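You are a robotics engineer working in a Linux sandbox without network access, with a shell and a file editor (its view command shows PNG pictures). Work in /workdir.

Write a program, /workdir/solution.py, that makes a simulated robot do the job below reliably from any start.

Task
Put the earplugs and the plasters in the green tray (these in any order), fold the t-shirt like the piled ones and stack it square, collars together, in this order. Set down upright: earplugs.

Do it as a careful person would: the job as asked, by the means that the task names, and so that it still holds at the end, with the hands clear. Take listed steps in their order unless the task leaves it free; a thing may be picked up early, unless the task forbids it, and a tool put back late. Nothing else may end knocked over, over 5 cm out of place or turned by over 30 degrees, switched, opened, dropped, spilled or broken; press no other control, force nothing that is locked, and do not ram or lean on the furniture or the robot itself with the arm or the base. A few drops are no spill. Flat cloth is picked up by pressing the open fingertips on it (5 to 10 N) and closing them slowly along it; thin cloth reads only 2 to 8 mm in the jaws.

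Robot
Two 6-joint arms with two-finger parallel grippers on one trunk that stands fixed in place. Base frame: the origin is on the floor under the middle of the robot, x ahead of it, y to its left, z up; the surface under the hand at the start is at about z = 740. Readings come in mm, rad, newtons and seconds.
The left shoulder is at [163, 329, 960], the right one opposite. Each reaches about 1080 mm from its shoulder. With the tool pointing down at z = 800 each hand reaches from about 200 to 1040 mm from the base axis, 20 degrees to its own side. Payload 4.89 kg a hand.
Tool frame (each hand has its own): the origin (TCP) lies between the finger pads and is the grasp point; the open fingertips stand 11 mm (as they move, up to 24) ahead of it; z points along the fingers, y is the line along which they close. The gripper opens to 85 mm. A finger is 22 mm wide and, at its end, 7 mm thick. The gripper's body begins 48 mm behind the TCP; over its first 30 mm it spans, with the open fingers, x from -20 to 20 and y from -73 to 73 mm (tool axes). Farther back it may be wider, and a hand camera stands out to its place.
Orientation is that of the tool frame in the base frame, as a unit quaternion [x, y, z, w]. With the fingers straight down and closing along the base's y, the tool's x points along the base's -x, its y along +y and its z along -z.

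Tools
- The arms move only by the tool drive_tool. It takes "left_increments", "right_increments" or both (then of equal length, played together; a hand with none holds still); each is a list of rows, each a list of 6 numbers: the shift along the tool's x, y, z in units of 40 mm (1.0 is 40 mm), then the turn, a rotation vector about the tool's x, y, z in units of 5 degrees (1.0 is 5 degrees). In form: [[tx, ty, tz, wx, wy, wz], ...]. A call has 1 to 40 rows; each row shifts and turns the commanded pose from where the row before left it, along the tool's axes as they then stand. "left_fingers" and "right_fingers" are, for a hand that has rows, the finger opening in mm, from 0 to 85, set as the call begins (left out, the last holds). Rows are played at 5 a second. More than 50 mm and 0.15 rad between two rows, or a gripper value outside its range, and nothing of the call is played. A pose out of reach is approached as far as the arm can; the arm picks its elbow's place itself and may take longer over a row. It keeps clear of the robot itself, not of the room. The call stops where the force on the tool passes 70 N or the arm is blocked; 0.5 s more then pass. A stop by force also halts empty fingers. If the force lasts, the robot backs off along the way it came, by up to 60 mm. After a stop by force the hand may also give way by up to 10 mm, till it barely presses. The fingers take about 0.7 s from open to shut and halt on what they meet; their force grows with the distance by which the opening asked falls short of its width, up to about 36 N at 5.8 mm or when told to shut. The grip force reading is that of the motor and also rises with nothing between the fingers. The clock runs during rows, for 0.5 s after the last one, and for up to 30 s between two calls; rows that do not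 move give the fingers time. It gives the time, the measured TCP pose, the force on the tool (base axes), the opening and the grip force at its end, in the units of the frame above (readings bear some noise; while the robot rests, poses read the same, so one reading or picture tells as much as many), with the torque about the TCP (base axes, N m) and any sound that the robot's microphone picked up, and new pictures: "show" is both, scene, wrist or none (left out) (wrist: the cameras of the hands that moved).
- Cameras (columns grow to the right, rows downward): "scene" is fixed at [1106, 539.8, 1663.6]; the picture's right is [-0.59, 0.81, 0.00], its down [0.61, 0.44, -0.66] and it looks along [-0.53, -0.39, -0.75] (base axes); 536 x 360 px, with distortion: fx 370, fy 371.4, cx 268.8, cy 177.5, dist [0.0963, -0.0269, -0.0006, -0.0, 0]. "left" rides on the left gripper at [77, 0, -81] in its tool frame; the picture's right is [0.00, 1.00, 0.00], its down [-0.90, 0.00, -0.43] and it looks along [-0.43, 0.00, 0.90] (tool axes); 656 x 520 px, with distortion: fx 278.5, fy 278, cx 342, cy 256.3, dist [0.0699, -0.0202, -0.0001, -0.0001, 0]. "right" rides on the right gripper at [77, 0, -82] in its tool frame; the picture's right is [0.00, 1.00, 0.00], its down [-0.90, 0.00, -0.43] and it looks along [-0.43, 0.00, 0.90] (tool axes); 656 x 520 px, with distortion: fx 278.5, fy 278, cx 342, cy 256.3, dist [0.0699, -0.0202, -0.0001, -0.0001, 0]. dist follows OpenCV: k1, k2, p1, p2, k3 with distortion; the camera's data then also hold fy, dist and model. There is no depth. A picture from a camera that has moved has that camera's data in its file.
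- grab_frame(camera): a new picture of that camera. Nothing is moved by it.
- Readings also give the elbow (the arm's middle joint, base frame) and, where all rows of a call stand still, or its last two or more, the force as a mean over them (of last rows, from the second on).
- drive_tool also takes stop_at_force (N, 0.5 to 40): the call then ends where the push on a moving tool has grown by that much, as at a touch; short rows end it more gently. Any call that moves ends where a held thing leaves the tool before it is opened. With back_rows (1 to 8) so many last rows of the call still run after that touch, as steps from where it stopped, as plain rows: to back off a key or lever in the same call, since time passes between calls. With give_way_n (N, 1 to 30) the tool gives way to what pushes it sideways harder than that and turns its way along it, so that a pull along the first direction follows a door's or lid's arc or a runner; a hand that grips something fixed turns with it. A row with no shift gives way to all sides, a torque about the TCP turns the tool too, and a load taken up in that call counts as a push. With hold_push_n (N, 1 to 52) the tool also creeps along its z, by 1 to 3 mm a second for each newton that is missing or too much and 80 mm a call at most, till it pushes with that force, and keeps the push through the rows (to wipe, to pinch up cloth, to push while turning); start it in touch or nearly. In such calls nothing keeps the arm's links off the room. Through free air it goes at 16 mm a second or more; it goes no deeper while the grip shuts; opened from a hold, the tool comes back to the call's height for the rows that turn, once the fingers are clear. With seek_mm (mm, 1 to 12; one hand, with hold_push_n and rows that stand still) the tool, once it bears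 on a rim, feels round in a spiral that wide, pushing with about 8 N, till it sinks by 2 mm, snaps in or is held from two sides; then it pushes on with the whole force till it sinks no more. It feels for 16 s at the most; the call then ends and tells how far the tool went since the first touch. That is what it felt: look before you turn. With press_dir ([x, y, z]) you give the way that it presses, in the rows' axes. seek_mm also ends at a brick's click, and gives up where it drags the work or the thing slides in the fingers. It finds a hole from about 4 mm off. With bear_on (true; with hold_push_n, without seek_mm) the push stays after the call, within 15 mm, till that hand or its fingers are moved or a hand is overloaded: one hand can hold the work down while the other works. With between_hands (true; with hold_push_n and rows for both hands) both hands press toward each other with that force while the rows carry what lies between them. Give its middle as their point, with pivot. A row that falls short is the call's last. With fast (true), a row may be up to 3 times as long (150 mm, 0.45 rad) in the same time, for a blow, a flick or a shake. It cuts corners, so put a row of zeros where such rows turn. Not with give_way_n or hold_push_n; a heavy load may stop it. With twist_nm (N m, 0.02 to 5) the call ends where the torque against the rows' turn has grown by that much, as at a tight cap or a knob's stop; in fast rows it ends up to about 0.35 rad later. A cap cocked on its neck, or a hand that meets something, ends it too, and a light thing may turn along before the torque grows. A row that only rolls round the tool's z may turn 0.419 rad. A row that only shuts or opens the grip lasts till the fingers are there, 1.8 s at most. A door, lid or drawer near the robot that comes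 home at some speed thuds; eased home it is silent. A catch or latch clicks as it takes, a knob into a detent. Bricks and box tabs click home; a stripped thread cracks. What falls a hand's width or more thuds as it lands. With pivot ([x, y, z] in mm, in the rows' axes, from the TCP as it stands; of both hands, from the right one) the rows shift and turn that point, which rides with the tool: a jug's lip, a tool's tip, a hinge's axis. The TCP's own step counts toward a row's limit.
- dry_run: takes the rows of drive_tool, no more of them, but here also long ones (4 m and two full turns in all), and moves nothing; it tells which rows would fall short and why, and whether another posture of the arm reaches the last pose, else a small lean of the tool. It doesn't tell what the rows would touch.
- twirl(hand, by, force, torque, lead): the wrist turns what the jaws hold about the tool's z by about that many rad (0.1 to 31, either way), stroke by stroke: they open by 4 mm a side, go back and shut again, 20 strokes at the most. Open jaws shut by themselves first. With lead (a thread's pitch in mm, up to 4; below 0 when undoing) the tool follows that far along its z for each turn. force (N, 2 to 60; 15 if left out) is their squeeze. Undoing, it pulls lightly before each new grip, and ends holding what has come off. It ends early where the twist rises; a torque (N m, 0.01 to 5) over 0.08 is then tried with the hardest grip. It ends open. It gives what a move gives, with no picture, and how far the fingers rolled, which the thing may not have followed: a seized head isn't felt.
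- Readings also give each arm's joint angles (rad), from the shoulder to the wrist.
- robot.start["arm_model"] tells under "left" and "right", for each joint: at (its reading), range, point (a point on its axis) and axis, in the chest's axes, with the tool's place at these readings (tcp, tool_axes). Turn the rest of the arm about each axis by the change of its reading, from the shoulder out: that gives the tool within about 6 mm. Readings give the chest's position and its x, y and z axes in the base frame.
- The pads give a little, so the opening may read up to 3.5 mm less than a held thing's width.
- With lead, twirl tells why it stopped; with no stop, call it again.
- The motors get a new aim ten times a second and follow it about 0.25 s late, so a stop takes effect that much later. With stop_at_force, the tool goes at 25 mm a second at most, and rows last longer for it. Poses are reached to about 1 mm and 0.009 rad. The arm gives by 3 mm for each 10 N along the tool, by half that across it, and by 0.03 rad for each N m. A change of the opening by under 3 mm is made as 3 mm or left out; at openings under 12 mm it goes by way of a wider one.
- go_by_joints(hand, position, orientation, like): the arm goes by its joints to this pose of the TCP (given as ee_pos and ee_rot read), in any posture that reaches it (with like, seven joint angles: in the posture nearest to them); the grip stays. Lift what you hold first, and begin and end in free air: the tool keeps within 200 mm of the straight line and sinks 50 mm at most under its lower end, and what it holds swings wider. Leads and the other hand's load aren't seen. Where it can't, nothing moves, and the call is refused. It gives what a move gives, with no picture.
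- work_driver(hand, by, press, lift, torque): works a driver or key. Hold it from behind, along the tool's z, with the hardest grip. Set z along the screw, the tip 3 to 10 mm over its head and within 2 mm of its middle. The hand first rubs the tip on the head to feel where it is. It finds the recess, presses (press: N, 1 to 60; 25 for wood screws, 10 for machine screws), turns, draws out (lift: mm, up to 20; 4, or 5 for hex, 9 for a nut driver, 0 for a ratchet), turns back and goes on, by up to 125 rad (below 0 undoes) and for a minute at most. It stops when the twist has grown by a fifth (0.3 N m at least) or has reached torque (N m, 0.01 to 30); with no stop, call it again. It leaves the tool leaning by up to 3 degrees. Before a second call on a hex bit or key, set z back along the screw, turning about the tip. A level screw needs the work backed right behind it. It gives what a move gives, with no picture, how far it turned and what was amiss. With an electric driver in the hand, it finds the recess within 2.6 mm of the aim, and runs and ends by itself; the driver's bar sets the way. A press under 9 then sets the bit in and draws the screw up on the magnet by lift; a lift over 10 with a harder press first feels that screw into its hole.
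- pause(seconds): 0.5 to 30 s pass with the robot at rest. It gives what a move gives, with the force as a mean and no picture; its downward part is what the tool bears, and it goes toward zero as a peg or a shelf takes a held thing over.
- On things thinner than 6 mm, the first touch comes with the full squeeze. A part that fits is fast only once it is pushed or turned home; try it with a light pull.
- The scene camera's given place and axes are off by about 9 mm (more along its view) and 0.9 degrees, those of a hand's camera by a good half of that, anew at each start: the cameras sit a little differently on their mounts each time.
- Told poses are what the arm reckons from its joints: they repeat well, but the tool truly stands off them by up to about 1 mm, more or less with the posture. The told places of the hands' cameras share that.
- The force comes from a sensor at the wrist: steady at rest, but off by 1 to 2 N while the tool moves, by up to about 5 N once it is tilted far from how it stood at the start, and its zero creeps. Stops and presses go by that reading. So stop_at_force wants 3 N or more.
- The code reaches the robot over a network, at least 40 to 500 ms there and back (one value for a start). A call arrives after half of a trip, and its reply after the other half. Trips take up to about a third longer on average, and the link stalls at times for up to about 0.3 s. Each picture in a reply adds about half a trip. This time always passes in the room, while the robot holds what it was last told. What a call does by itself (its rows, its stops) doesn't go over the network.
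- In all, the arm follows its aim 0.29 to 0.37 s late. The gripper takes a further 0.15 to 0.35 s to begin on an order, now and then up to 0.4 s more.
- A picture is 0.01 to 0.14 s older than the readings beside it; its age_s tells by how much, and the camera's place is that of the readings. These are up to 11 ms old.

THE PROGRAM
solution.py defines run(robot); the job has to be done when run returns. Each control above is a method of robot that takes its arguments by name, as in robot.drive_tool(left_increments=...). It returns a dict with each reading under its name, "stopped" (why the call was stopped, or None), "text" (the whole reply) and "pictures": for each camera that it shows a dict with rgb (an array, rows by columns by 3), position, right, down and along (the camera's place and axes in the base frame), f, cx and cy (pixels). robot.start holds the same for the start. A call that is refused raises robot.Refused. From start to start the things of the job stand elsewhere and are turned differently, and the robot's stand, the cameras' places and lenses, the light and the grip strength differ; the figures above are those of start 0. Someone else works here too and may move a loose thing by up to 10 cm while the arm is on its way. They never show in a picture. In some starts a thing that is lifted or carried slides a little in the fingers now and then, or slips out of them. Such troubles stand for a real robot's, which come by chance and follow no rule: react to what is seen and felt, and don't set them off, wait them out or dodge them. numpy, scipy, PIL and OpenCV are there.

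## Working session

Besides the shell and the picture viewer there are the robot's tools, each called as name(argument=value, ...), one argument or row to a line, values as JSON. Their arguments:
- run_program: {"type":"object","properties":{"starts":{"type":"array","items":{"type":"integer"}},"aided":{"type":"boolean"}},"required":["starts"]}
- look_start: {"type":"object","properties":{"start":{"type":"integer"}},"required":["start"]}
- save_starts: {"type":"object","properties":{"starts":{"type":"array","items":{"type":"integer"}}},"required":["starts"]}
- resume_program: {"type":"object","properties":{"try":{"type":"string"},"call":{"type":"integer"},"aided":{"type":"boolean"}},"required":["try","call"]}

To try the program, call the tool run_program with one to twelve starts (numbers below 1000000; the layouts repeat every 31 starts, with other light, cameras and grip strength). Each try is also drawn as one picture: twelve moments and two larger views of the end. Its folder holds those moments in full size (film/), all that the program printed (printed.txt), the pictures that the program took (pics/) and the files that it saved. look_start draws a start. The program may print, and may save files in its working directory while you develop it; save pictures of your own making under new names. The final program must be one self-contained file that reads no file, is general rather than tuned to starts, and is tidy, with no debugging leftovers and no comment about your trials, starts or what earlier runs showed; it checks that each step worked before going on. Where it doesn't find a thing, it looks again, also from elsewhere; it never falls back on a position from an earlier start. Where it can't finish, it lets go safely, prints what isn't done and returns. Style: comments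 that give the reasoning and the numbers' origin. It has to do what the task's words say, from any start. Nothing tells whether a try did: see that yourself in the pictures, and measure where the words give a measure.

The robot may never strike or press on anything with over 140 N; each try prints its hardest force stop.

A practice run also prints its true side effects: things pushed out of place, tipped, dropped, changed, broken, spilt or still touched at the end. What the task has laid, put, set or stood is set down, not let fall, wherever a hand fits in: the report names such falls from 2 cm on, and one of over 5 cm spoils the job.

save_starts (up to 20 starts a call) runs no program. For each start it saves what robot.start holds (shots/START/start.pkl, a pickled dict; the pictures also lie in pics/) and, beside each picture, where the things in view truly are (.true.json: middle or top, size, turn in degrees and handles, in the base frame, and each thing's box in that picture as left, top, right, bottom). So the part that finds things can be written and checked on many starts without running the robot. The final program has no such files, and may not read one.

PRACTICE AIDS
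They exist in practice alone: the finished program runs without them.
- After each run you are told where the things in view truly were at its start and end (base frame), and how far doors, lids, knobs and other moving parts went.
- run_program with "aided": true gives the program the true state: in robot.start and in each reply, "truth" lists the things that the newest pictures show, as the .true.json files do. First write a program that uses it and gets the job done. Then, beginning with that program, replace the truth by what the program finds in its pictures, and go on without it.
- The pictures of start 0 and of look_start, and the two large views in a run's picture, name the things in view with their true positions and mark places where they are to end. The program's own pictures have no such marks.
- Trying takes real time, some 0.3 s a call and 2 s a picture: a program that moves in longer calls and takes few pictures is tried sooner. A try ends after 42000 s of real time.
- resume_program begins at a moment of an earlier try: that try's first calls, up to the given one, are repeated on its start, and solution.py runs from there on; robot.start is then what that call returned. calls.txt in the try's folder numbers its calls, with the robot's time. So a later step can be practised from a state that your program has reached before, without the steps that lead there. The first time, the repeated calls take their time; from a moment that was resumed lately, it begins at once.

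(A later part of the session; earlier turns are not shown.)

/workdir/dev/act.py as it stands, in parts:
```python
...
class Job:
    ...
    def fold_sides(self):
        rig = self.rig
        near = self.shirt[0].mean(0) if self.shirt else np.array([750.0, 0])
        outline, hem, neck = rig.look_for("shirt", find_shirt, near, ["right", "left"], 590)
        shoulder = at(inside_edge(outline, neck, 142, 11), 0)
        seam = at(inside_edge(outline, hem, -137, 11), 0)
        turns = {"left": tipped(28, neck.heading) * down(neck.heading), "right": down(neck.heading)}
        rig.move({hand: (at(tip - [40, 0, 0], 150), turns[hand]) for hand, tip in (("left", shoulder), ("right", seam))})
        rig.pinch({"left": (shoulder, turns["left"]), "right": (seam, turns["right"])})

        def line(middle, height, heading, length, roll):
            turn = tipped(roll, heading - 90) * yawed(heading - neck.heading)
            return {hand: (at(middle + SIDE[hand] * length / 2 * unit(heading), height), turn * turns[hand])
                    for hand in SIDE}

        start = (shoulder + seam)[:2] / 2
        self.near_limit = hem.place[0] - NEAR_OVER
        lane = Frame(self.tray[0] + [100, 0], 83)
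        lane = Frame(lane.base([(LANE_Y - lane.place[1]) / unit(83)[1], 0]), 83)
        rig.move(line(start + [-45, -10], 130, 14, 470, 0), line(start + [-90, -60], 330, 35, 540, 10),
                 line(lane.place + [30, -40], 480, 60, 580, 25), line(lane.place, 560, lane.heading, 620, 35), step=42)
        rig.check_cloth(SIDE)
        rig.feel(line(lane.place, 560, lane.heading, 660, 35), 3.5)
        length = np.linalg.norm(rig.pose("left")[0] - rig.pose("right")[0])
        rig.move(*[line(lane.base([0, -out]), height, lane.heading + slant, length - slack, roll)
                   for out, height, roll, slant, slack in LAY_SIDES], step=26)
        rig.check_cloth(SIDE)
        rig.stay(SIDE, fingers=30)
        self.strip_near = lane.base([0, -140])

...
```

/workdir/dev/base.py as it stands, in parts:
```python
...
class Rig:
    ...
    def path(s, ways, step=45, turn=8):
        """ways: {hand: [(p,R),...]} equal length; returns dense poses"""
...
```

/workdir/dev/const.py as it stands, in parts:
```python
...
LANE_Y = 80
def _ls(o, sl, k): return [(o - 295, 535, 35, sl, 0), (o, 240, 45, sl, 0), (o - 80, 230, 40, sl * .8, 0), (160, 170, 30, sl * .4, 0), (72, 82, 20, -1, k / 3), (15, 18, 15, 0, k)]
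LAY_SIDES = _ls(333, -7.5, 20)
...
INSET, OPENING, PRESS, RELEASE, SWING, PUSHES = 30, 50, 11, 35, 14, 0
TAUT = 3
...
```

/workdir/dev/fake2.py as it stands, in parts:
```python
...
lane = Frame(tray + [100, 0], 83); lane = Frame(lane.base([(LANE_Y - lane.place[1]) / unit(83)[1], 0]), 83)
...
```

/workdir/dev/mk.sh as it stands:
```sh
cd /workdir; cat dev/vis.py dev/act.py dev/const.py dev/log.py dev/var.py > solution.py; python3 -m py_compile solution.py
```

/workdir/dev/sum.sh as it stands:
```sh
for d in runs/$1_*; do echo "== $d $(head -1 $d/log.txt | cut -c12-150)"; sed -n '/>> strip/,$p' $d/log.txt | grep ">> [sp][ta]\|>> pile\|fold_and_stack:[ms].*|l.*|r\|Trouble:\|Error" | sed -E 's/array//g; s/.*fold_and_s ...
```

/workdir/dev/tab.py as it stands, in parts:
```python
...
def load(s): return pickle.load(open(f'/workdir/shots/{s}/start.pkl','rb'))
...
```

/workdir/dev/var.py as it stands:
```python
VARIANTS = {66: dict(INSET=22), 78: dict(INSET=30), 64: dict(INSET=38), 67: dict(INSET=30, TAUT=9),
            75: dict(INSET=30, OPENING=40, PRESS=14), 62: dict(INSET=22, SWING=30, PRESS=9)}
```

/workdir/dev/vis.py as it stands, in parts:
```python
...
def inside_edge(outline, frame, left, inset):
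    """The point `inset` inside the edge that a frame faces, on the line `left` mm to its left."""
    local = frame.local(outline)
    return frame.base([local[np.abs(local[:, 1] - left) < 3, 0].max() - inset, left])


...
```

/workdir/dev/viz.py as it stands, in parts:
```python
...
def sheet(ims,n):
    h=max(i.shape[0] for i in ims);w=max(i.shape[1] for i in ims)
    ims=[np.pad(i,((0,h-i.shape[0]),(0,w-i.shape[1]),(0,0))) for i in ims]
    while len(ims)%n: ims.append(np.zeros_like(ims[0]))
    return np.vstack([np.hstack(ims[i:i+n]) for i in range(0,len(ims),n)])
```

run_program(
  starts=[66,78,64,67,75,62],
  aided=true,
)

```text
start 66: the program ran to its end; ended at 157 s after 69 calls; force stops 0; side effects: none; picture: runs/016_start66/film.png
truly, at the start (base frame, mm): earplugs middle [723.0, 398.0, 766.0], turned -102.0 degrees; green tray top [548.0, 410.0, 744.0], turned -90.0 degrees; plasters middle [672.0, -244.0, 762.0], turned -67.0 degrees; orange t-shirt middle [757.0, 71.0, 750.0], its own corners (two of the hem, then the upper outer ends) [[500.0, 256.0, 742.0], [524.0, -218.0, 750.0], [897.0, -243.0, 743.0], [821.0, 438.0, 766.0]], the middle of its top edge [985.0, 114.0, 742.0], 70% lying open; green tray middle [548.0, 410.0, 755.0], turned -90.0 degrees
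truly, at the end (base frame, mm): earplugs middle [549.0, 444.0, 770.0], turned -132.0 degrees; green tray top [548.0, 410.0, 744.0], turned -90.0 degrees; plasters middle [550.0, 378.0, 766.0], turned -68.0 degrees; orange t-shirt middle [640.0, -501.0, 788.0], its own corners (two of the hem, then the upper outer ends) [[678.0, -278.0, 742.0], [783.0, -551.0, 789.0], [753.0, -491.0, 780.0], [717.0, -425.0, 787.0]], the middle of its top edge [817.0, -438.0, 781.0], 35% lying open; folded orange t-shirt middle [662.0, -503.0, 769.0], turned -67.0 degrees; folded orange t-shirt middle [665.0, -509.0, 749.0], turned -75.0 degrees; green tray middle [548.0, 410.0, 755.0], turned -90.0 degrees

start 78: the program ran to its end; ended at 160 s after 67 calls; force stops 0; side effects: wj pile was pushed out of place; picture: runs/016_start78/film.png
truly, at the start (base frame, mm): earplugs middle [730.0, 231.0, 766.0], turned -102.0 degrees; green tray top [548.0, 210.0, 744.0], turned -90.0 degrees; plasters middle [651.0, -438.0, 762.0], turned -94.0 degrees; orange t-shirt middle [757.0, -129.0, 750.0], its own corners (two of the hem, then the upper outer ends) [[500.0, 56.0, 742.0], [524.0, -418.0, 750.0], [897.0, -443.0, 743.0], [821.0, 238.0, 766.0]], the middle of its top edge [985.0, -86.0, 742.0], 70% lying open; green tray middle [548.0, 210.0, 755.0], turned -90.0 degrees; folded orange t-shirt middle [717.0, -645.0, 769.0], turned -96.0 degrees; folded orange t-shirt middle [721.0, -659.0, 749.0], turned -98.0 degrees
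truly, at the end (base frame, mm): earplugs middle [548.0, 243.0, 770.0], turned -132.0 degrees; green tray top [548.0, 210.0, 744.0], turned -90.0 degrees; plasters middle [549.0, 175.0, 766.0], turned -94.0 degrees; orange t-shirt middle [650.0, -515.0, 790.0], its own corners (two of the hem, then the upper outer ends) [[719.0, -349.0, 784.0], [779.0, -534.0, 790.0], [745.0, -492.0, 784.0], [730.0, -451.0, 785.0]], the middle of its top edge [826.0, -442.0, 781.0], 34% lying open; folded orange t-shirt middle [668.0, -512.0, 769.0], turned -66.0 degrees; folded orange t-shirt middle [672.0, -526.0, 749.0], turned -69.0 degrees

start 64: the program ran to its end; ended at 162 s after 67 calls; force stops 0; side effects: wj pile was pushed out of place; picture: runs/016_start64/film.png
truly, at the start (base frame, mm): earplugs middle [642.0, 412.0, 766.0], turned 82.0 degrees; green tray top [498.0, 310.0, 744.0], turned -90.0 degrees; plasters middle [718.0, -364.0, 762.0], turned -105.0 degrees; orange t-shirt middle [707.0, -29.0, 750.0], its own corners (two of the hem, then the upper outer ends) [[450.0, 156.0, 742.0], [474.0, -318.0, 750.0], [847.0, -343.0, 743.0], [771.0, 338.0, 766.0]], the middle of its top edge [935.0, 14.0, 742.0], 70% lying open; green tray middle [498.0, 310.0, 755.0], turned -90.0 degrees; folded orange t-shirt middle [621.0, -567.0, 769.0], turned -93.0 degrees
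truly, at the end (base frame, mm): earplugs middle [497.0, 346.0, 770.0], turned 81.0 degrees; green tray top [498.0, 310.0, 744.0], turned -90.0 degrees; plasters middle [499.0, 273.0, 766.0], turned -82.0 degrees; orange t-shirt middle [646.0, -523.0, 791.0], its own corners (two of the hem, then the upper outer ends) [[726.0, -376.0, 784.0], [794.0, -544.0, 783.0], [735.0, -506.0, 785.0], [745.0, -484.0, 797.0]], the middle of its top edge [824.0, -464.0, 781.0], 31% lying open; folded orange t-shirt middle [662.0, -520.0, 769.0], turned -68.0 degrees; folded orange t-shirt middle [666.0, -532.0, 749.0], turned -70.0 degrees; green tray middle [498.0, 310.0, 755.0], turned -90.0 degrees

start 67: the program ran to its end; ended at 190 s after 71 calls; force stops 0; side effects: wj pile was pushed out of place; picture: runs/016_start67/film.png
truly, at the start (base frame, mm): earplugs middle [698.0, 370.0, 766.0], turned 35.0 degrees; green tray top [548.0, 260.0, 744.0], turned -90.0 degrees; plasters middle [684.0, -399.0, 762.0], turned -60.0 degrees; orange t-shirt middle [757.0, -79.0, 750.0], its own corners (two of the hem, then the upper outer ends) [[500.0, 106.0, 742.0], [524.0, -368.0, 750.0], [897.0, -393.0, 743.0], [821.0, 288.0, 766.0]], the middle of its top edge [985.0, -36.0, 742.0], 70% lying open; green tray middle [548.0, 260.0, 755.0], turned -90.0 degrees; folded orange t-shirt middle [674.0, -624.0, 769.0], turned -86.0 degrees; folded orange t-shirt middle [679.0, -627.0, 749.0], turned -88.0 degrees
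truly, at the end (base frame, mm): earplugs middle [549.0, 294.0, 770.0], turned 35.0 degrees; green tray top [548.0, 260.0, 744.0], turned -90.0 degrees; plasters middle [551.0, 225.0, 766.0], turned -60.0 degrees; orange t-shirt middle [648.0, -524.0, 790.0], its own corners (two of the hem, then the upper outer ends) [[702.0, -347.0, 785.0], [819.0, -587.0, 784.0], [761.0, -509.0, 789.0], [706.0, -478.0, 794.0]], the middle of its top edge [811.0, -445.0, 781.0], 34% lying open; folded orange t-shirt middle [663.0, -512.0, 769.0], turned -63.0 degrees; folded orange t-shirt middle [667.0, -526.0, 749.0], turned -66.0 degrees

start 75: the program ran to its end; ended at 175 s after 73 calls; force stops 0; side effects: wj pile was pushed out of place; picture: runs/016_start75/film.png
truly, at the start (base frame, mm): earplugs middle [752.0, 236.0, 766.0], turned 102.0 degrees; green tray top [598.0, 210.0, 744.0], turned -90.0 degrees; plasters middle [718.0, -451.0, 762.0], turned -99.0 degrees; orange t-shirt middle [807.0, -129.0, 750.0], its own corners (two of the hem, then the upper outer ends) [[550.0, 56.0, 742.0], [574.0, -418.0, 750.0], [947.0, -443.0, 743.0], [871.0, 238.0, 766.0]], the middle of its top edge [1035.0, -86.0, 742.0], 70% lying open; green tray middle [598.0, 210.0, 755.0], turned -90.0 degrees
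truly, at the end (base frame, mm): earplugs middle [598.0, 244.0, 770.0], turned 102.0 degrees; green tray top [598.0, 210.0, 744.0], turned -90.0 degrees; plasters middle [598.0, 174.0, 766.0], turned -99.0 degrees; orange t-shirt middle [657.0, -504.0, 790.0], its own corners (two of the hem, then the upper outer ends) [[740.0, -350.0, 785.0], [832.0, -561.0, 784.0], [769.0, -485.0, 788.0], [727.0, -448.0, 794.0]], the middle of its top edge [822.0, -428.0, 781.0], 33% lying open; folded orange t-shirt middle [666.0, -496.0, 769.0], turned -66.0 degrees; folded orange t-shirt middle [670.0, -511.0, 749.0], turned -68.0 degrees

start 62: the program ran to its end; ended at 179 s after 75 calls; force stops 0; side effects: wj pile was pushed out of place; picture: runs/016_start62/film.png
truly, at the start (base frame, mm): earplugs middle [814.0, 331.0, 766.0], turned -122.0 degrees; green tray top [598.0, 210.0, 744.0], turned -90.0 degrees; plasters middle [726.0, -457.0, 762.0], turned -109.0 degrees; orange t-shirt middle [807.0, -129.0, 750.0], its own corners (two of the hem, then the upper outer ends) [[550.0, 56.0, 742.0], [574.0, -418.0, 750.0], [947.0, -443.0, 743.0], [871.0, 238.0, 766.0]], the middle of its top edge [1035.0, -86.0, 742.0], 70% lying open; green tray middle [598.0, 210.0, 755.0], turned -90.0 degrees
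truly, at the end (base frame, mm): earplugs middle [600.0, 245.0, 770.0], turned -123.0 degrees; green tray top [598.0, 210.0, 744.0], turned -90.0 degrees; plasters middle [601.0, 177.0, 766.0], turned -109.0 degrees; orange t-shirt middle [651.0, -498.0, 790.0], its own corners (two of the hem, then the upper outer ends) [[722.0, -317.0, 783.0], [818.0, -529.0, 787.0], [734.0, -470.0, 784.0], [732.0, -427.0, 785.0]], the middle of its top edge [816.0, -422.0, 781.0], 33% lying open; folded orange t-shirt middle [669.0, -497.0, 769.0], turned -64.0 degrees; folded orange t-shirt middle [673.0, -512.0, 749.0], turned -67.0 degrees
```

```bash
cd /workdir; python3 dev/pk2.py 016; sh dev/sum.sh 016
```

```text
== runs/016_start62 {'INSET': 22, 'SWING': 30, 'PRESS': 9}
>> strip [880.  413.3] 82.2 len 689.6 edges [([-134.,  145.]), ([-138.,  137.]), ([-142.,  136.]), ([-137.,  134.]), ([-133.,  142.])] mark [-171.3    0.1] 90.2 >> pile [ 672.4 -495.8] 26.2 error [ 2.5 -7.6] 1.2 50.9 w50.4w50.4 w50.4w50.4 w4.4w7.5 w6.0w6.5 w6.0w6.5 w35.1w35.6 >> packet 
== runs/016_start64 {'INSET': 38}
>> strip [757.9 411.5] 82.9 len 686.5 edges [([-129.,  141.]), ([-133.,  133.]), ([-136.,  132.]), ([-137.,  135.]), ([-134.,  142.])] mark [-170.6   -6.9] 88.3 >> pile [ 666.1 -516.8] 22.2 error [ 0.3 -2.1] -2.8 68.3 w50.4w50.4 w50.4w50.4 w7.2w6.8 w6.4w6.0 w6.0w6.0 w35.2w34.8 >> packet 
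== runs/016_start66 {'INSET': 22}
>> strip [797.8 417.1] 82.6 len 691.9 edges [([-133.,  143.]), ([-140.,  141.]), ([-142.,  137.]), ([-141.,  140.]), ([-136.,  143.])] mark [-170.6    1.3] 90.1 >> pile [ 664.7 -501.7] 19.9 error [-1.  -1.4] -5.1 56.1 w50.4w50.4 w50.4w50.4 w4.0w7.2 w6.1w6.5 w6.1w6.1 w34.9w35.3 >> packet 
== runs/016_start67 {'INSET': 30, 'TAUT': 9}
>> strip [816. 406.] 82.7 len 684.6 edges [([-137.,  144.]), ([-140.,  140.]), ([-142.,  137.]), ([-137.,  138.]), ([-141.,  141.])] mark [-167.3    2. ] 89.9 >> pile [ 666.4 -511.1] 26.6 error [-1.3 -6.1] 1.6 54.5 w50.4w50.4 w50.4w50.4 w6.8w4.4 w6.1w5.1 w6.1w5.1 w34.8w35.1 >> packet 
== runs/016_start75 {'INSET': 30, 'OPENING': 40, 'PRESS': 14}
>> strip [874. 417.] 82.5 len 689.3 edges [([-135.,  146.]), ([-142.,  138.]), ([-140.,  135.]), ([-135.,  134.]), ([-133.,  143.])] mark [-173.     0.2] 90.3 >> pile [ 668.4 -493.6] 25.0 error [ 1.5 -4.7] 0.0 54.6 w40.3w40.0 w40.3w40.0 w5.9w4.1 w4.4w4.1 w4.4w4.1 w35.5w35.1 >> packet 
== runs/016_start78 {'INSET': 30}
>> strip [827.4 411.4] 81.7 len 693.5 edges [([-139.,  146.]), ([-142.,  142.]), ([-144.,  140.]), ([-140.,  138.]), ([-136.,  142.])] mark [-171.8    3.2] 90.8 >> pile [ 669.7 -509.5] 23.2 error [ 2.4 -6. ] -1.8 59.7 w50.4w50.4 w50.4w50.4 w6.9w6.9 w6.0w6.0 w6.0w6.0 w35.1w35.1 >> packet 
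```

View /workdir/v/a.png

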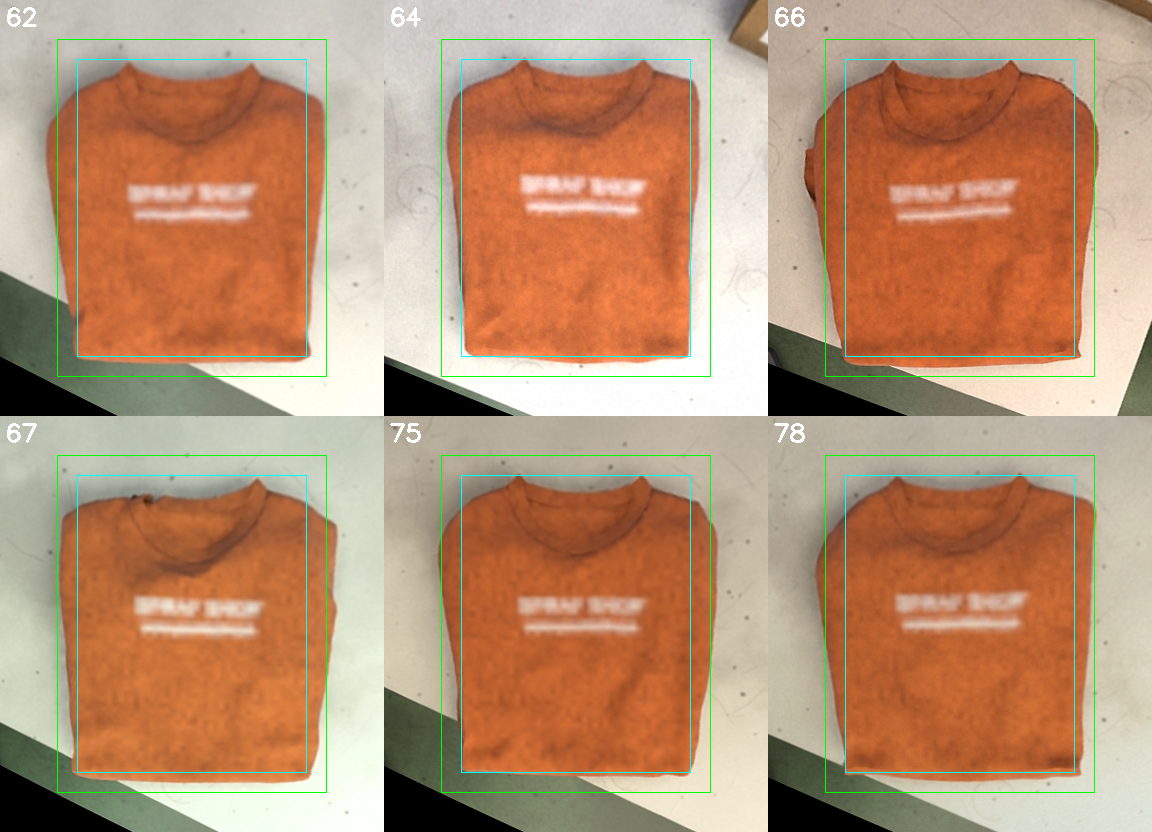

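```bash
cd /workdir; python3 - <<'E'
import json,glob
for f in sorted(glob.glob('shots/*/pics/*scene*.true.json'))[:2]:
    t=json.load(open(f)); 
    for x in (t if isinstance(t,list) else t.get('things',t)):
        if 'folded' in str(x): print(x)
E
python3 - <<'E'
import re
p='/workdir/dev/act.py'; s=open(p).read()
s=s.replace("inside_edge(outline, neck, 142, 11)","inside_edge(outline, neck, 142 + NARROW / 2, 11)").replace("inside_edge(outline, hem, -137, 11)","inside_edge(outline, hem, -137 - NARROW / 2, 11)")
s=s.replace("(LANE_Y - lane.place[1])","(LANE_Y + NARROW / 2 - lane.place[1])")
s=s.replace("for out, height, roll, slant, slack in LAY_SIDES]","for out, height, roll, slant, slack in _ls(333, -7.5, 20, NARROW)]")
s=s.replace("line(lane.place, 560, lane.heading, 620, 35)","line(lane.place, 560 - NARROW / 2, lane.heading, 620, 35)").replace("line(lane.place, 560, lane.heading, 660, 35)","line(lane.place, 560 - NARROW / 2, lane.heading, 660, 35)")
open(p,'w').write(s)
p='/workdir/dev/const.py'; s=open(p).read()
s=re.sub(r"def _ls.*\nLAY_SIDES.*\n","def _ls(o, sl, k, d): return [(o - 295 + 2.5 * d, 535 - d / 2, 35, sl, 0), (o + d, 240 + d, 45, sl, 0), (o - 80 + d, 230 + d, 40, sl * .8, 0), (160 + d * .6, 170 + d * .6, 30, sl * .4, 0), (72 + d * .25, 82 + d * .25, 20, -1, k / 3), (15, 18, 15, 0, k)]\nNARROW = -24\n",s)
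open(p,'w').write(s)
open('/workdir/dev/var.py','w').write('''VARIANTS = {66: dict(INSET=30), 78: dict(INSET=38), 64: dict(INSET=44), 67: dict(INSET=38, TAUT=-3),
            75: dict(INSET=46, NARROW=-14), 62: dict(INSET=38, NARROW=-32)}
''')
E
sh dev/mk.sh; cat dev/fake2.py | head -50
```

```text
{'name': 'folded orange t-shirt', 'centre': [798.0, -683.0, 769.0], 'size': [286.0, 372.0, 20.0], 'yaw': -80.0, 'tilt': 0, 'foot_top_z': [760.0, 779.0], 'box': [-12, 97, 105, 181]}
{'name': 'folded orange t-shirt', 'centre': [803.0, -682.0, 749.0], 'size': [286.0, 372.0, 20.0], 'yaw': -82.0, 'tilt': 0, 'foot_top_z': [736.0, 762.0], 'box': [-12, 120, 108, 182]}
import numpy as np
exec(open('dev/vis.py').read()+open('dev/act.py').read()+open('dev/const.py').read())
np.set_printoptions(precision=0,suppress=True,linewidth=200)
def note(*a):
    if a[0]=='work': print(*a)
DRY=True
class R:
    def look_for(s,*a): return s.r
for cx in (707,757,807):
  for cy in (-129,-29,71):
    j=Job.__new__(Job); j.rig=R(); tray=np.array([cx-209,cy+339.])
    lane = Frame(tray + [100, 0], 83); lane = Frame(lane.base([(LANE_Y - lane.place[1]) / unit(83)[1], 0]), 83)
    st=Frame(lane.base([365,-152]),82.5); t=np.linspace(0,1,200)[:,None]
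    P=np.array([[0,141],[0,-141],[-690,-141],[-690,141]]); o=np.vstack([P[i]*(1-t)+P[(i+1)%4]*t for i in range(4)])
    j.rig.r=(st,o,(st.place,0)); j.pile=(Frame((cx-40,cy-550),0),o); j.strip_near=np.zeros(2); j.near_limit=cx-245-NEAR_OVER
    print(cx,cy,st.place,st.base([-370,-127]),end=' '); j.fold_and_stack()
# whole tail with a fake rig
DRY=False
class FR(Rig):
    goal=Frame((0,0),0)
    def __init__(s): s.p={h:PARKED[h] for h in SIDE}; s.robot=s; s.reading={'stopped':None}
    def pose(s,h): return s.p[h]
    def grab_frame(s,**k): pass
    def move(s,*st,**k):
        for x in st:
            for h,(t,r) in x.items():
                ROLLS.clear(); ok=in_reach(h,t,r); s.p[h]=(t,r)
                print(h[0],t,'lean',round(np.degrees(np.arccos(min(1,-r.apply([0,0,1])[2])))),ROLLS if ok else 'OUT',end=' | ')
            print()
    def rise(s,*a,**k): pass
    def wipe(s,st,f): s.move(*st)
    def stay(s,*a,**k): pass
    def width(s,h): return 5
    def look_for(s,what,f,near,*a):
        return {'strip':s.r,'pile':(s.goal,None),'packet':Frame(near,s.goal.heading if near[1]>-600 else 0)}[what]
ROLLS=[]
cx,cy=807,-129
j=Job.__new__(Job); j.rig=FR(); tray=np.array([cx-209,cy+339.])
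lane = Frame(tray + [100, 0], 83); lane = Frame(lane.base([(LANE_Y - lane.place[1]) / unit(83)[1], 0]), 83)
st=Frame(lane.base([365,-152]),82.5)
j.rig.r=(st,o,(st.place,0)); j.pile=(Frame((801,-655),-3),o); j.strip_near=np.zeros(2); j.near_limit=cx-245-NEAR_OVER
d=Job.draw_pile
def dp(s,p,g): s.rig.goal=g; d(s,p,g)
Job.draw_pile=dp
note=print
j.fold_and_stack(); j.put_stack_back()
```

run_program(
  starts=[66,78,64,67,75,62],
  aided=true,
)

```text
start 66: the program ran to its end; ended at 154 s after 67 calls; force stops 0; side effects: none; picture: runs/017_start66/film.png
truly, at the start (base frame, mm): earplugs middle [723.0, 398.0, 766.0], turned -102.0 degrees; green tray top [548.0, 410.0, 744.0], turned -90.0 degrees; plasters middle [672.0, -244.0, 762.0], turned -67.0 degrees; orange t-shirt middle [757.0, 71.0, 750.0], its own corners (two of the hem, then the upper outer ends) [[500.0, 256.0, 742.0], [524.0, -218.0, 750.0], [897.0, -243.0, 743.0], [821.0, 438.0, 766.0]], the middle of its top edge [985.0, 114.0, 742.0], 70% lying open; green tray middle [548.0, 410.0, 755.0], turned -90.0 degrees
truly, at the end (base frame, mm): earplugs middle [548.0, 445.0, 770.0], turned -131.0 degrees; green tray top [548.0, 410.0, 744.0], turned -90.0 degrees; plasters middle [549.0, 378.0, 766.0], turned -67.0 degrees; orange t-shirt middle [645.0, -523.0, 792.0], its own corners (two of the hem, then the upper outer ends) [[740.0, -398.0, 788.0], [788.0, -539.0, 792.0], [745.0, -493.0, 786.0], [737.0, -479.0, 794.0]], the middle of its top edge [804.0, -445.0, 783.0], 30% lying open; folded orange t-shirt middle [661.0, -522.0, 769.0], turned -68.0 degrees; folded orange t-shirt middle [665.0, -533.0, 749.0], turned -71.0 degrees; green tray middle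 [548.0, 410.0, 755.0], turned -90.0 degrees

start 78: the program ran to its end; ended at 164 s after 74 calls; force stops 0; side effects: wj pile was pushed out of place; picture: runs/017_start78/film.png
truly, at the start (base frame, mm): earplugs middle [730.0, 231.0, 766.0], turned -102.0 degrees; green tray top [548.0, 210.0, 744.0], turned -90.0 degrees; plasters middle [651.0, -438.0, 762.0], turned -94.0 degrees; orange t-shirt middle [757.0, -129.0, 750.0], its own corners (two of the hem, then the upper outer ends) [[500.0, 56.0, 742.0], [524.0, -418.0, 750.0], [897.0, -443.0, 743.0], [821.0, 238.0, 766.0]], the middle of its top edge [985.0, -86.0, 742.0], 70% lying open; green tray middle [548.0, 210.0, 755.0], turned -90.0 degrees; folded orange t-shirt middle [717.0, -645.0, 769.0], turned -96.0 degrees; folded orange t-shirt middle [721.0, -659.0, 749.0], turned -98.0 degrees
truly, at the end (base frame, mm): earplugs middle [547.0, 244.0, 770.0], turned -127.0 degrees; green tray top [548.0, 210.0, 744.0], turned -90.0 degrees; plasters middle [548.0, 176.0, 766.0], turned -94.0 degrees; orange t-shirt middle [648.0, -530.0, 795.0], its own corners (two of the hem, then the upper outer ends) [[716.0, -433.0, 792.0], [770.0, -539.0, 781.0], [759.0, -496.0, 780.0], [745.0, -494.0, 793.0]], the middle of its top edge [810.0, -439.0, 781.0], 29% lying open; folded orange t-shirt middle [664.0, -524.0, 769.0], turned -66.0 degrees; folded orange t-shirt middle [669.0, -538.0, 749.0], turned -69.0 degrees

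start 64: the program ran to its end; ended at 165 s after 72 calls; force stops 0; side effects: wj pile was pushed out of place; wj tee is still touched; picture: runs/017_start64/film.png
truly, at the start (base frame, mm): earplugs middle [642.0, 412.0, 766.0], turned 82.0 degrees; green tray top [498.0, 310.0, 744.0], turned -90.0 degrees; plasters middle [718.0, -364.0, 762.0], turned -105.0 degrees; orange t-shirt middle [707.0, -29.0, 750.0], its own corners (two of the hem, then the upper outer ends) [[450.0, 156.0, 742.0], [474.0, -318.0, 750.0], [847.0, -343.0, 743.0], [771.0, 338.0, 766.0]], the middle of its top edge [935.0, 14.0, 742.0], 70% lying open; green tray middle [498.0, 310.0, 755.0], turned -90.0 degrees; folded orange t-shirt middle [621.0, -567.0, 769.0], turned -93.0 degrees
truly, at the end (base frame, mm): earplugs middle [498.0, 346.0, 770.0], turned 81.0 degrees; green tray top [498.0, 310.0, 744.0], turned -90.0 degrees; plasters middle [499.0, 274.0, 766.0], turned -85.0 degrees; orange t-shirt middle [709.0, 73.0, 747.0], its own corners (two of the hem, then the upper outer ends) [[624.0, -257.0, 742.0], [667.0, -255.0, 742.0], [647.0, 212.0, 741.0], [817.0, 223.0, 745.0]], the middle of its top edge [751.0, 361.0, 742.0], 46% lying open; green tray middle [498.0, 310.0, 755.0], turned -90.0 degrees
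FAILED IndexError('Index out of bounds (axis 0)')

start 67: the program ran to its end; ended at 195 s after 74 calls; force stops 0; side effects: wj pile was pushed out of place; picture: runs/017_start67/film.png
truly, at the start (base frame, mm): earplugs middle [698.0, 370.0, 766.0], turned 35.0 degrees; green tray top [548.0, 260.0, 744.0], turned -90.0 degrees; plasters middle [684.0, -399.0, 762.0], turned -60.0 degrees; orange t-shirt middle [757.0, -79.0, 750.0], its own corners (two of the hem, then the upper outer ends) [[500.0, 106.0, 742.0], [524.0, -368.0, 750.0], [897.0, -393.0, 743.0], [821.0, 288.0, 766.0]], the middle of its top edge [985.0, -36.0, 742.0], 70% lying open; green tray middle [548.0, 260.0, 755.0], turned -90.0 degrees; folded orange t-shirt middle [674.0, -624.0, 769.0], turned -86.0 degrees; folded orange t-shirt middle [679.0, -627.0, 749.0], turned -88.0 degrees
truly, at the end (base frame, mm): earplugs middle [548.0, 294.0, 770.0], turned 35.0 degrees; green tray top [548.0, 260.0, 744.0], turned -90.0 degrees; plasters middle [550.0, 226.0, 766.0], turned -60.0 degrees; orange t-shirt middle [652.0, -526.0, 792.0], its own corners (two of the hem, then the upper outer ends) [[746.0, -400.0, 789.0], [783.0, -543.0, 785.0], [763.0, -495.0, 784.0], [746.0, -476.0, 796.0]], the middle of its top edge [812.0, -446.0, 781.0], 31% lying open; folded orange t-shirt middle [664.0, -519.0, 769.0], turned -65.0 degrees; folded orange t-shirt middle [668.0, -538.0, 749.0], turned -68.0 degrees

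start 75: the program ran to its end; ended at 168 s after 69 calls; force stops 0; side effects: wj pile was pushed out of place; picture: runs/017_start75/film.png
truly, at the start (base frame, mm): earplugs middle [752.0, 236.0, 766.0], turned 102.0 degrees; green tray top [598.0, 210.0, 744.0], turned -90.0 degrees; plasters middle [718.0, -451.0, 762.0], turned -99.0 degrees; orange t-shirt middle [807.0, -129.0, 750.0], its own corners (two of the hem, then the upper outer ends) [[550.0, 56.0, 742.0], [574.0, -418.0, 750.0], [947.0, -443.0, 743.0], [871.0, 238.0, 766.0]], the middle of its top edge [1035.0, -86.0, 742.0], 70% lying open; green tray middle [598.0, 210.0, 755.0], turned -90.0 degrees
truly, at the end (base frame, mm): earplugs middle [598.0, 245.0, 770.0], turned 102.0 degrees; green tray top [598.0, 210.0, 744.0], turned -90.0 degrees; plasters middle [597.0, 176.0, 766.0], turned -99.0 degrees; orange t-shirt middle [649.0, -513.0, 792.0], its own corners (two of the hem, then the upper outer ends) [[740.0, -388.0, 784.0], [794.0, -513.0, 795.0], [737.0, -494.0, 784.0], [750.0, -477.0, 801.0]], the middle of its top edge [818.0, -447.0, 781.0], 30% lying open; folded orange t-shirt middle [668.0, -508.0, 769.0], turned -66.0 degrees; folded orange t-shirt middle [673.0, -522.0, 749.0], turned -69.0 degrees

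start 62: the program ran to its end; ended at 131 s after 62 calls; force stops 0; side effects: none; picture: runs/017_start62/film.png
truly, at the start (base frame, mm): earplugs middle [814.0, 331.0, 766.0], turned -122.0 degrees; green tray top [598.0, 210.0, 744.0], turned -90.0 degrees; plasters middle [726.0, -457.0, 762.0], turned -109.0 degrees; orange t-shirt middle [807.0, -129.0, 750.0], its own corners (two of the hem, then the upper outer ends) [[550.0, 56.0, 742.0], [574.0, -418.0, 750.0], [947.0, -443.0, 743.0], [871.0, 238.0, 766.0]], the middle of its top edge [1035.0, -86.0, 742.0], 70% lying open; green tray middle [598.0, 210.0, 755.0], turned -90.0 degrees
truly, at the end (base frame, mm): earplugs middle [601.0, 244.0, 770.0], turned -124.0 degrees; green tray top [598.0, 210.0, 744.0], turned -90.0 degrees; plasters middle [601.0, 177.0, 766.0], turned -104.0 degrees; orange t-shirt middle [818.0, 76.0, 747.0], its own corners (two of the hem, then the upper outer ends) [[735.0, -286.0, 742.0], [776.0, -273.0, 742.0], [763.0, 230.0, 741.0], [930.0, 241.0, 745.0]], the middle of its top edge [851.0, 379.0, 742.0], 49% lying open
FAILED Trouble("pile can't be seen")
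```

```bash
cd /workdir; python3 dev/pk2.py 017; sh dev/sum.sh 017
```

```text
== runs/017_start62 {'INSET': 38, 'NARROW': -32}
>> strip [862.  392.4] 82.9 len 687.8 edges [([-116.,  133.]), ([-126.,  124.]), ([-126.,  119.]), ([-122.,  121.]), ([-114.,  128.])] mark [-169.1    0.2] 88.8 <run_path>.Trouble: pile can't be seen 
== runs/017_start64 {'INSET': 44}
>> strip [753.6 397. ] 81.9 len 689.3 edges [([-118.,  132.]), ([-125.,  122.]), ([-129.,  124.]), ([-125.,  124.]), ([-121.,  130.])] mark [-171.5   -5. ] 90.3 >> pile [ 664.5 -530.1] 23.2 error [-2.5 -4.4] -1.8 inf >> pile [ 665.2 -526.5] 25.0 error [-0.5 -1.5] 0.0 inf >> pile [ 665.4 -526.3] 24.4 error [-0.2 -1.3] -0.6 inf w50.0w50.0 w50.0w50.0 w7.2w8.0 IndexError: Index out of bounds (axis 0) 
== runs/017_start66 {'INSET': 30}
>> strip [786.1 401.3] 82.8 len 688.1 edges [([-121.,  137.]), ([-131.,  129.]), ([-131.,  125.]), ([-128.,  130.]), ([-125.,  130.])] mark [-169.6    7.1] 90.6 >> pile [ 664.2 -520.7] 21.8 error [-1.1 -0.3] -3.2 68.3 w50.0w50.4 w50.0w50.4 w7.6w7.2 w6.8w6.5 w6.8w6.5 w34.9w35.3 >> packet 
== runs/017_start67 {'INSET': 38, 'TAUT': -3}
>> strip [811.7 399.1] 82.0 len 686.8 edges [([-121.,  140.]), ([-133.,  128.]), ([-132.,  126.]), ([-127.,  128.]), ([-121.,  130.])] mark [-171.     7.6] 90.5 >> pile [ 667.9 -521.4] 23.2 error [-0.1 -7. ] -1.8 inf >> pile [ 666.6 -518.5] 23.2 error [-0.  -3.9] -1.8 77.1 w50.4w50.4 w50.4w50.4 w8.4w6.5 w7.2w5.1 w7.2w5.1 w34.8w35.1 >> packet 
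== runs/017_start75 {'INSET': 46, 'NARROW': -14}
>> strip [867.5 409.1] 82.4 len 686.9 edges [([-123.,  140.]), ([-134.,  132.]), ([-135.,  128.]), ([-132.,  130.]), ([-124.,  137.])] mark [-172.1   -2.2] 89.1 >> pile [ 671.2 -505.8] 24.0 error [ 1.3 -7. ] -1.0 68.7 w50.0w50.3 w50.0w50.3 w7.0w5.9 w6.3w4.4 w6.3w4.4 w35.5w35.1 >> packet 
== runs/017_start78 {'INSET': 38}
>> strip [810.4 397.9] 81.9 len 685.2 edges [([-120.,  135.]), ([-129.,  127.]), ([-130.,  125.]), ([-129.,  127.]), ([-124.,  134.])] mark [-170.2    2.9] 89.7 >> pile [ 670.8 -524.1] 20.2 error [ 3.5 -6.2] -4.8 inf >> pile [ 665.9 -521.4] 23.2 error [ 0.2 -1.6] -1.8 73.6 w50.4w50.4 w50.4w50.4 w6.0w6.3 w4.8w5.7 w4.8w5.7 w34.8w34.8 >> packet 
```

View /workdir/v/a.png

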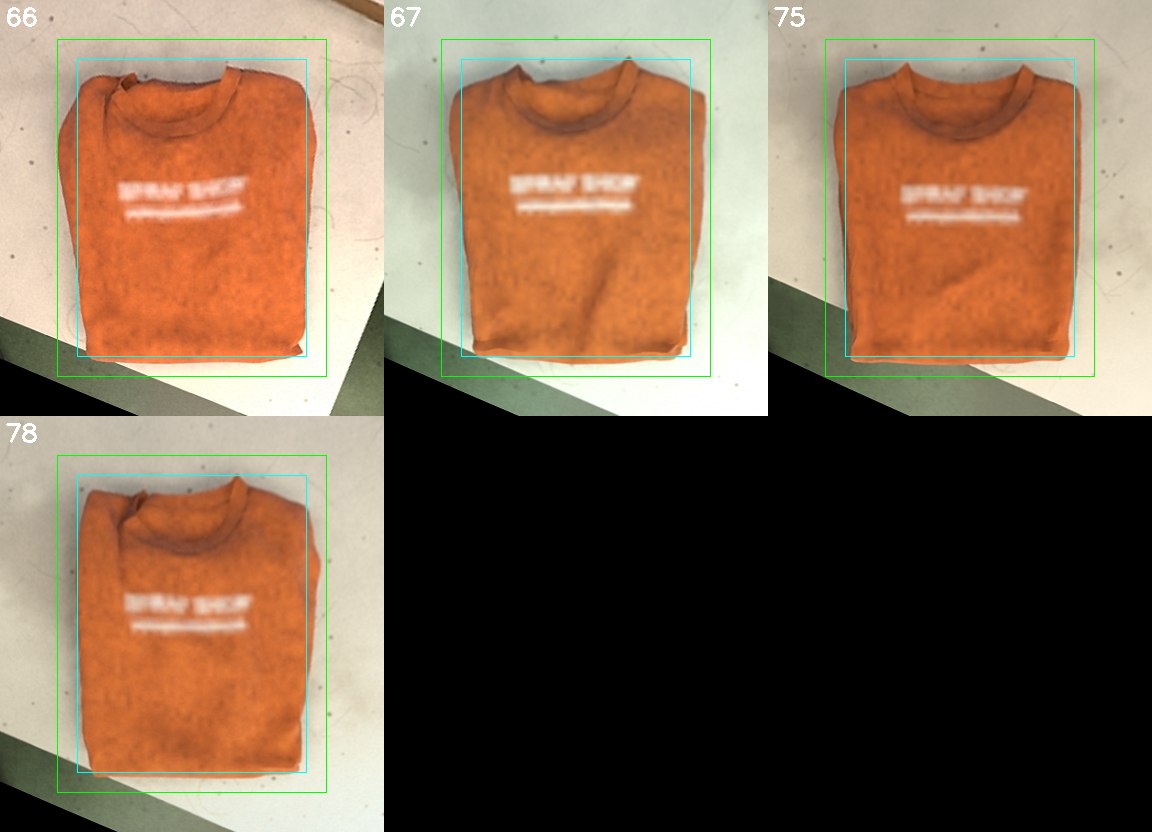

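```bash
cd /workdir; ls runs/017_start66/pics runs/017_start66/film; python3 - <<'E'
import sys; sys.path.insert(0,'dev')
from viz import *
ims=[]
for d in ['017_start66','017_start78','017_start75','017_start67','016_start64','016_start78']:
    f=sorted(glob.glob(f'runs/{d}/pics/*scene.png'))[-1]
    im=cv2.imread(f)[0:200,30:270]; im=cv2.resize(im,None,fx=2,fy=2,interpolation=cv2.INTER_CUBIC); cv2.putText(im,d,(5,25),0,.7,(255,255,255),2); ims.append(im)
cv2.imwrite('v/b.png',sheet(ims,3))
E
```

```text
runs/017_start66/film:
00_0s.png
01_16s.png
02_27s.png
03_41s.png
04_56s.png
05_72s.png
06_92s.png
07_105s.png
08_121s.png
09_137s.png
10_145s.png
11_154s.png

runs/017_start66/pics:
000_left.json
000_left.png
000_right.json
000_right.png
000_scene.json
000_scene.png
002_left.json
002_left.png
003_right.json
003_right.png
006_left.json
006_left.png
007_right.json
007_right.png
009_left.json
009_left.png
010_right.json
010_right.png
013_right.json
013_right.png
015_left.json
015_left.png
022_right.json
022_right.png
030_right.json
030_right.png
036_left.json
036_left.png
044_right.json
044_right.png
059_left.json
059_left.png
068_right.json
068_right.png
078_scene.json
078_scene.png
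084_right.json
084_right.png
087_right.json
087_right.png
```

View /workdir/v/b.png

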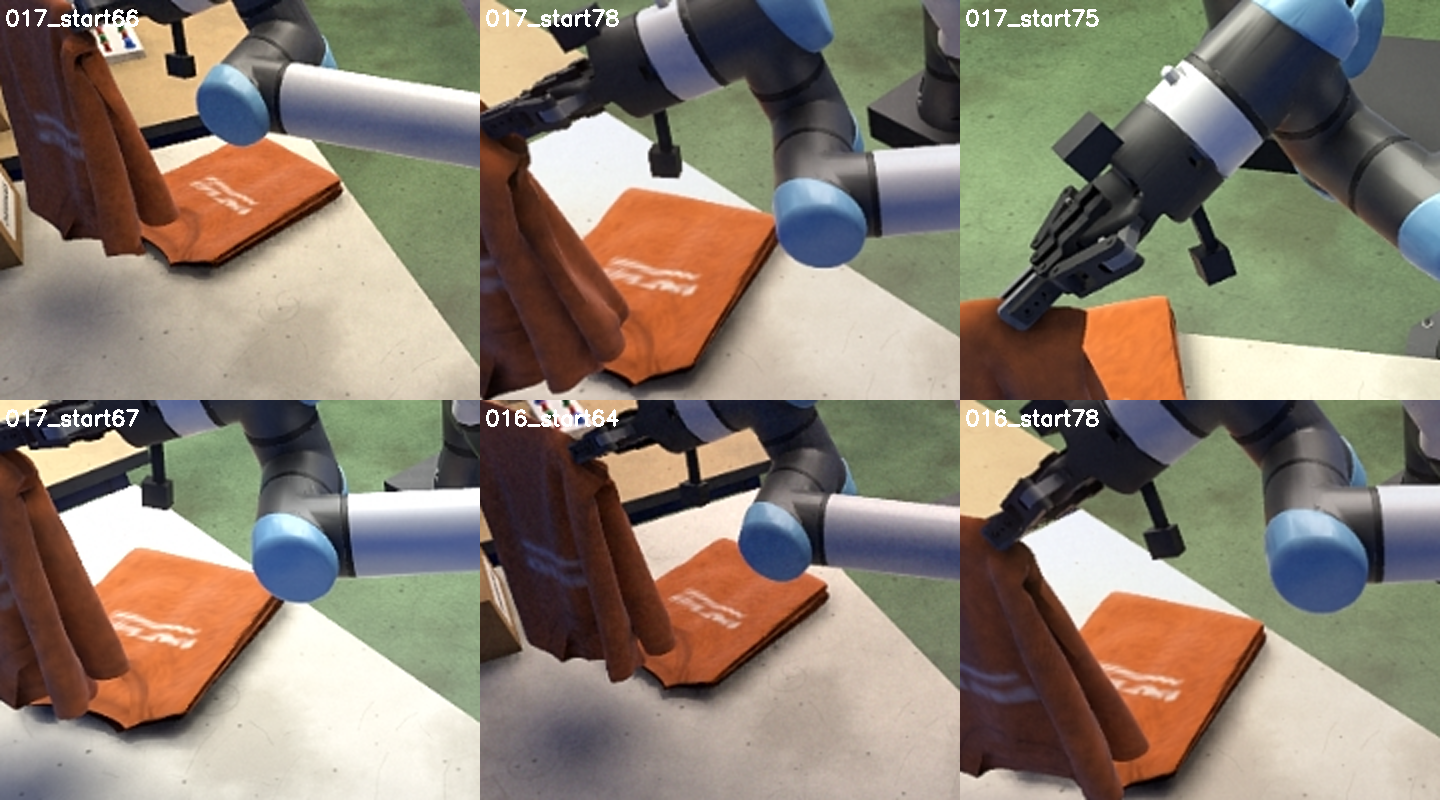

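```bash
cd /workdir; cut -c1-170 runs/017_start75/log.txt | sed -n '28,90p'; tail -25 runs/017_start62/log.txt | cut -c1-200 | head -14
```

```text
#26 t51 r149 put_in_tray:feel |r [718,-451,758] F[-1,-1,1] w70.3  
#27 t54 r156 put_in_tray:stay |r [718,-451,758] F[-1,-1,1] w47.4  
#28 t57 r166 look_for:move |l [584,341,1220] F[0,0,0] w85.1  
#29 view left
#30 t62 r186 put_in_tray:move |r [598,176,779] F[0,0,1] w47.4  
#31 t64 r193 put_in_tray:feel |r [598,176,762] F[-1,-1,2] w47.4 stopped in row 6 (right hand): the force on the tool changed by as much as was asked; the  [('stopped in r
#32 t66 r196 put_in_tray:stay |r [598,176,762] F[-1,0,2] w64.4  
#33 t67 r199 put_in_tray:move |r [598,127,880] F[-1,0,0] w64.4  
#34 t71 r205 look_for:move |l [479,560,1070] F[1,0,0] w85.1 |r [630,-48,1323] F[0,0,0] w85.1  
#35 view right
#36 t75 r217 look_for:move |l [629,50,1321] F[0,0,0] w85.1 |r [482,-559,1070] F[0,0,0] w85.1  
#37 view left
#38 t79 r227 fold_sides:move |l [955,50,889] F[-1,0,0] w85.1 |r [534,-53,892] F[0,0,0] w85.1  
#39 t82 r255 fold_sides:move |l [998,49,750] F[-2,-1,0] w45.1 |r [572,-54,745] F[0,0,0] w45.1  
#40 t83 r280 fold_sides:stay |l [1000,49,746] F[-2,0,0] w45.1 |r [572,-54,741] F[-1,-1,4] w45.5  
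#41 t86 r370 fold_sides:stay |l [1004,48,747] F[-2,-1,7] w4.8 |r [572,-54,743] F[-1,-1,7] w3.3  
#42 t91 r511 fold_sides:move |l [721,379,1305] F[0,-2,-1] w4.1 |r [646,-236,1304] F[-1,1,0] w3.3  
#43 t93 r560 fold_sides:feel |l [721,400,1306] F[-1,-4,-1] w4.1 |r [641,-254,1307] F[0,4,0] w3.3  
#44 t101 r793 fold_sides:move |l [736,388,758] F[0,-2,0] w4.1 |r [657,-245,758] F[0,1,1] w3.3  
#45 t103 r841 fold_sides:stay |l [736,388,758] F[0,-2,0] w30.0 |r [657,-245,758] F[0,0,0] w30.0  
#46 t104 r865 look_for:move |l [698,331,871] F[0,-1,0] w30.0 |r [622,-241,886] F[0,0,0] w30.0  
#47 t108 r873 look_for:move |l [671,108,1287] F[-1,0,0] w84.7 |r [481,-560,1070] F[0,0,0] w85.1  
#48 view left
>> strip [867.5 409.1] 82.4 len 686.9 edges [array([-123.,  140.]), array([-134.,  132.]), array([-135.,  128.]), array([-132.,  130.]), array([-124.,  137.])] mark [-172
>> work [ 667. -500.] 25.0 [np.float64(63.37415093526153)]
#49 t112 r887 draw_pile:move |l [483,560,1070] F[0,0,0] w75.8 |r [883,-614,875] F[0,0,0] w76.2  
#50 t114 r892 draw_pile:move |r [885,-613,771] F[-1,0,0] w76.2  
#51 t116 r898 draw_pile:stay |r [885,-613,766] F[-3,0,12] w77.3  
#52 t120 r934 draw_pile:wipe |r [721,-429,765] F[5,-4,13] w78.4  
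#53 t122 r940 draw_pile:move |r [718,-426,884] F[0,-1,0] w85.1  
#54 t125 r947 look_for:move |l [479,561,1070] F[0,0,0] w84.7 |r [622,-501,1199] F[-1,0,0] w85.1  
#55 view right
>> pile [ 671.2 -505.8] 24.0 error [ 1.3 -7. ] -1.0 68.7
#56 t131 r961 fold_and_stack:move |r [912,28,871] F[0,0,1] w85.1  
#57 t134 r967 fold_and_stack:move |l [682,170,876] F[-1,0,0] w84.7  
#58 t136 r977 fold_and_stack:move |l [743,52,754] F[-1,0,0] w50.0 |r [912,31,753] F[0,1,1] w50.3  
#59 t137 r997 fold_and_stack:stay |l [746,52,746] F[-1,0,0] w50.0 |r [913,30,746] F[-1,0,1] w50.3  
#60 t143 r1222 fold_and_stack:stay |l [748,51,748] F[-1,0,12] w7.0 |r [917,30,748] F[0,1,11] w5.9  
#61 t150 r1513 fold_and_stack:move |l [790,-362,1151] F[-1,-1,-2] w6.3 |r [859,-522,1152] F[-1,1,-1] w4.4  
#62 t156 r1695 fold_and_stack:move |l [477,-500,800] F[1,1,1] w6.3 |r [550,-661,799] F[1,1,2] w4.4  
#63 t157 r1742 fold_and_stack:stay |l [477,-500,800] F[-1,1,-1] w35.5 |r [550,-661,798] F[0,0,0] w35.1  
#64 t159 r1757 look_for:move |l [449,-471,881] F[0,0,-1] w35.5 |r [533,-661,889] F[0,0,0] w35.1  
#65 t165 r1773 look_for:move |l [485,560,1071] F[0,0,0] w85.1 |r [627,-506,1180] F[0,0,0] w85.1  
#66 view right
>> packet
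#67 t167 r1782 look_for:move |l [480,560,1070] F[1,0,0] w85.1 |r [505,-286,940] F[0,-1,0] w85.1  
#68 view right
#51 t117 r1004 draw_pile:move |r [840,-658,771] F[0,-1,0] w76.4  
#52 t119 r1017 draw_pile:stay |r [841,-659,765] F[-1,-1,8] w78.0  
#53 t120 r1025 draw_pile:wipe |r [839,-655,769] F[0,0,0] w72.0 stopped in row 3 (right hand): the held thing left the tool; the commanded pose is now the [('stopped in row 3 (right hand)', 'the held t
#54 t122 r1033 draw_pile:move |r [839,-655,888] F[0,0,0] w85.3  
#55 t124 r1041 look_for:move |l [481,559,1071] F[0,0,-1] w85.3 |r [621,-515,1199] F[0,0,-1] w85.3  
#56 view right
#57 t126 r1047 look_for:move |l [479,561,1069] F[0,-1,0] w85.3 |r [662,-515,1270] F[0,0,0] w85.3  
#58 view right
#59 t128 r1055 look_for:move |l [480,560,1070] F[0,0,0] w85.3 |r [591,-481,1270] F[1,-1,0] w85.3  
#60 view right
#61 t131 r1066 look_for:move |l [480,561,1070] F[0,-1,0] w85.3 |r [590,-549,1271] F[0,0,0] w85.3  
#62 view right
Traceback (most recent call last):
  File "solution.py", line 829, in run
```

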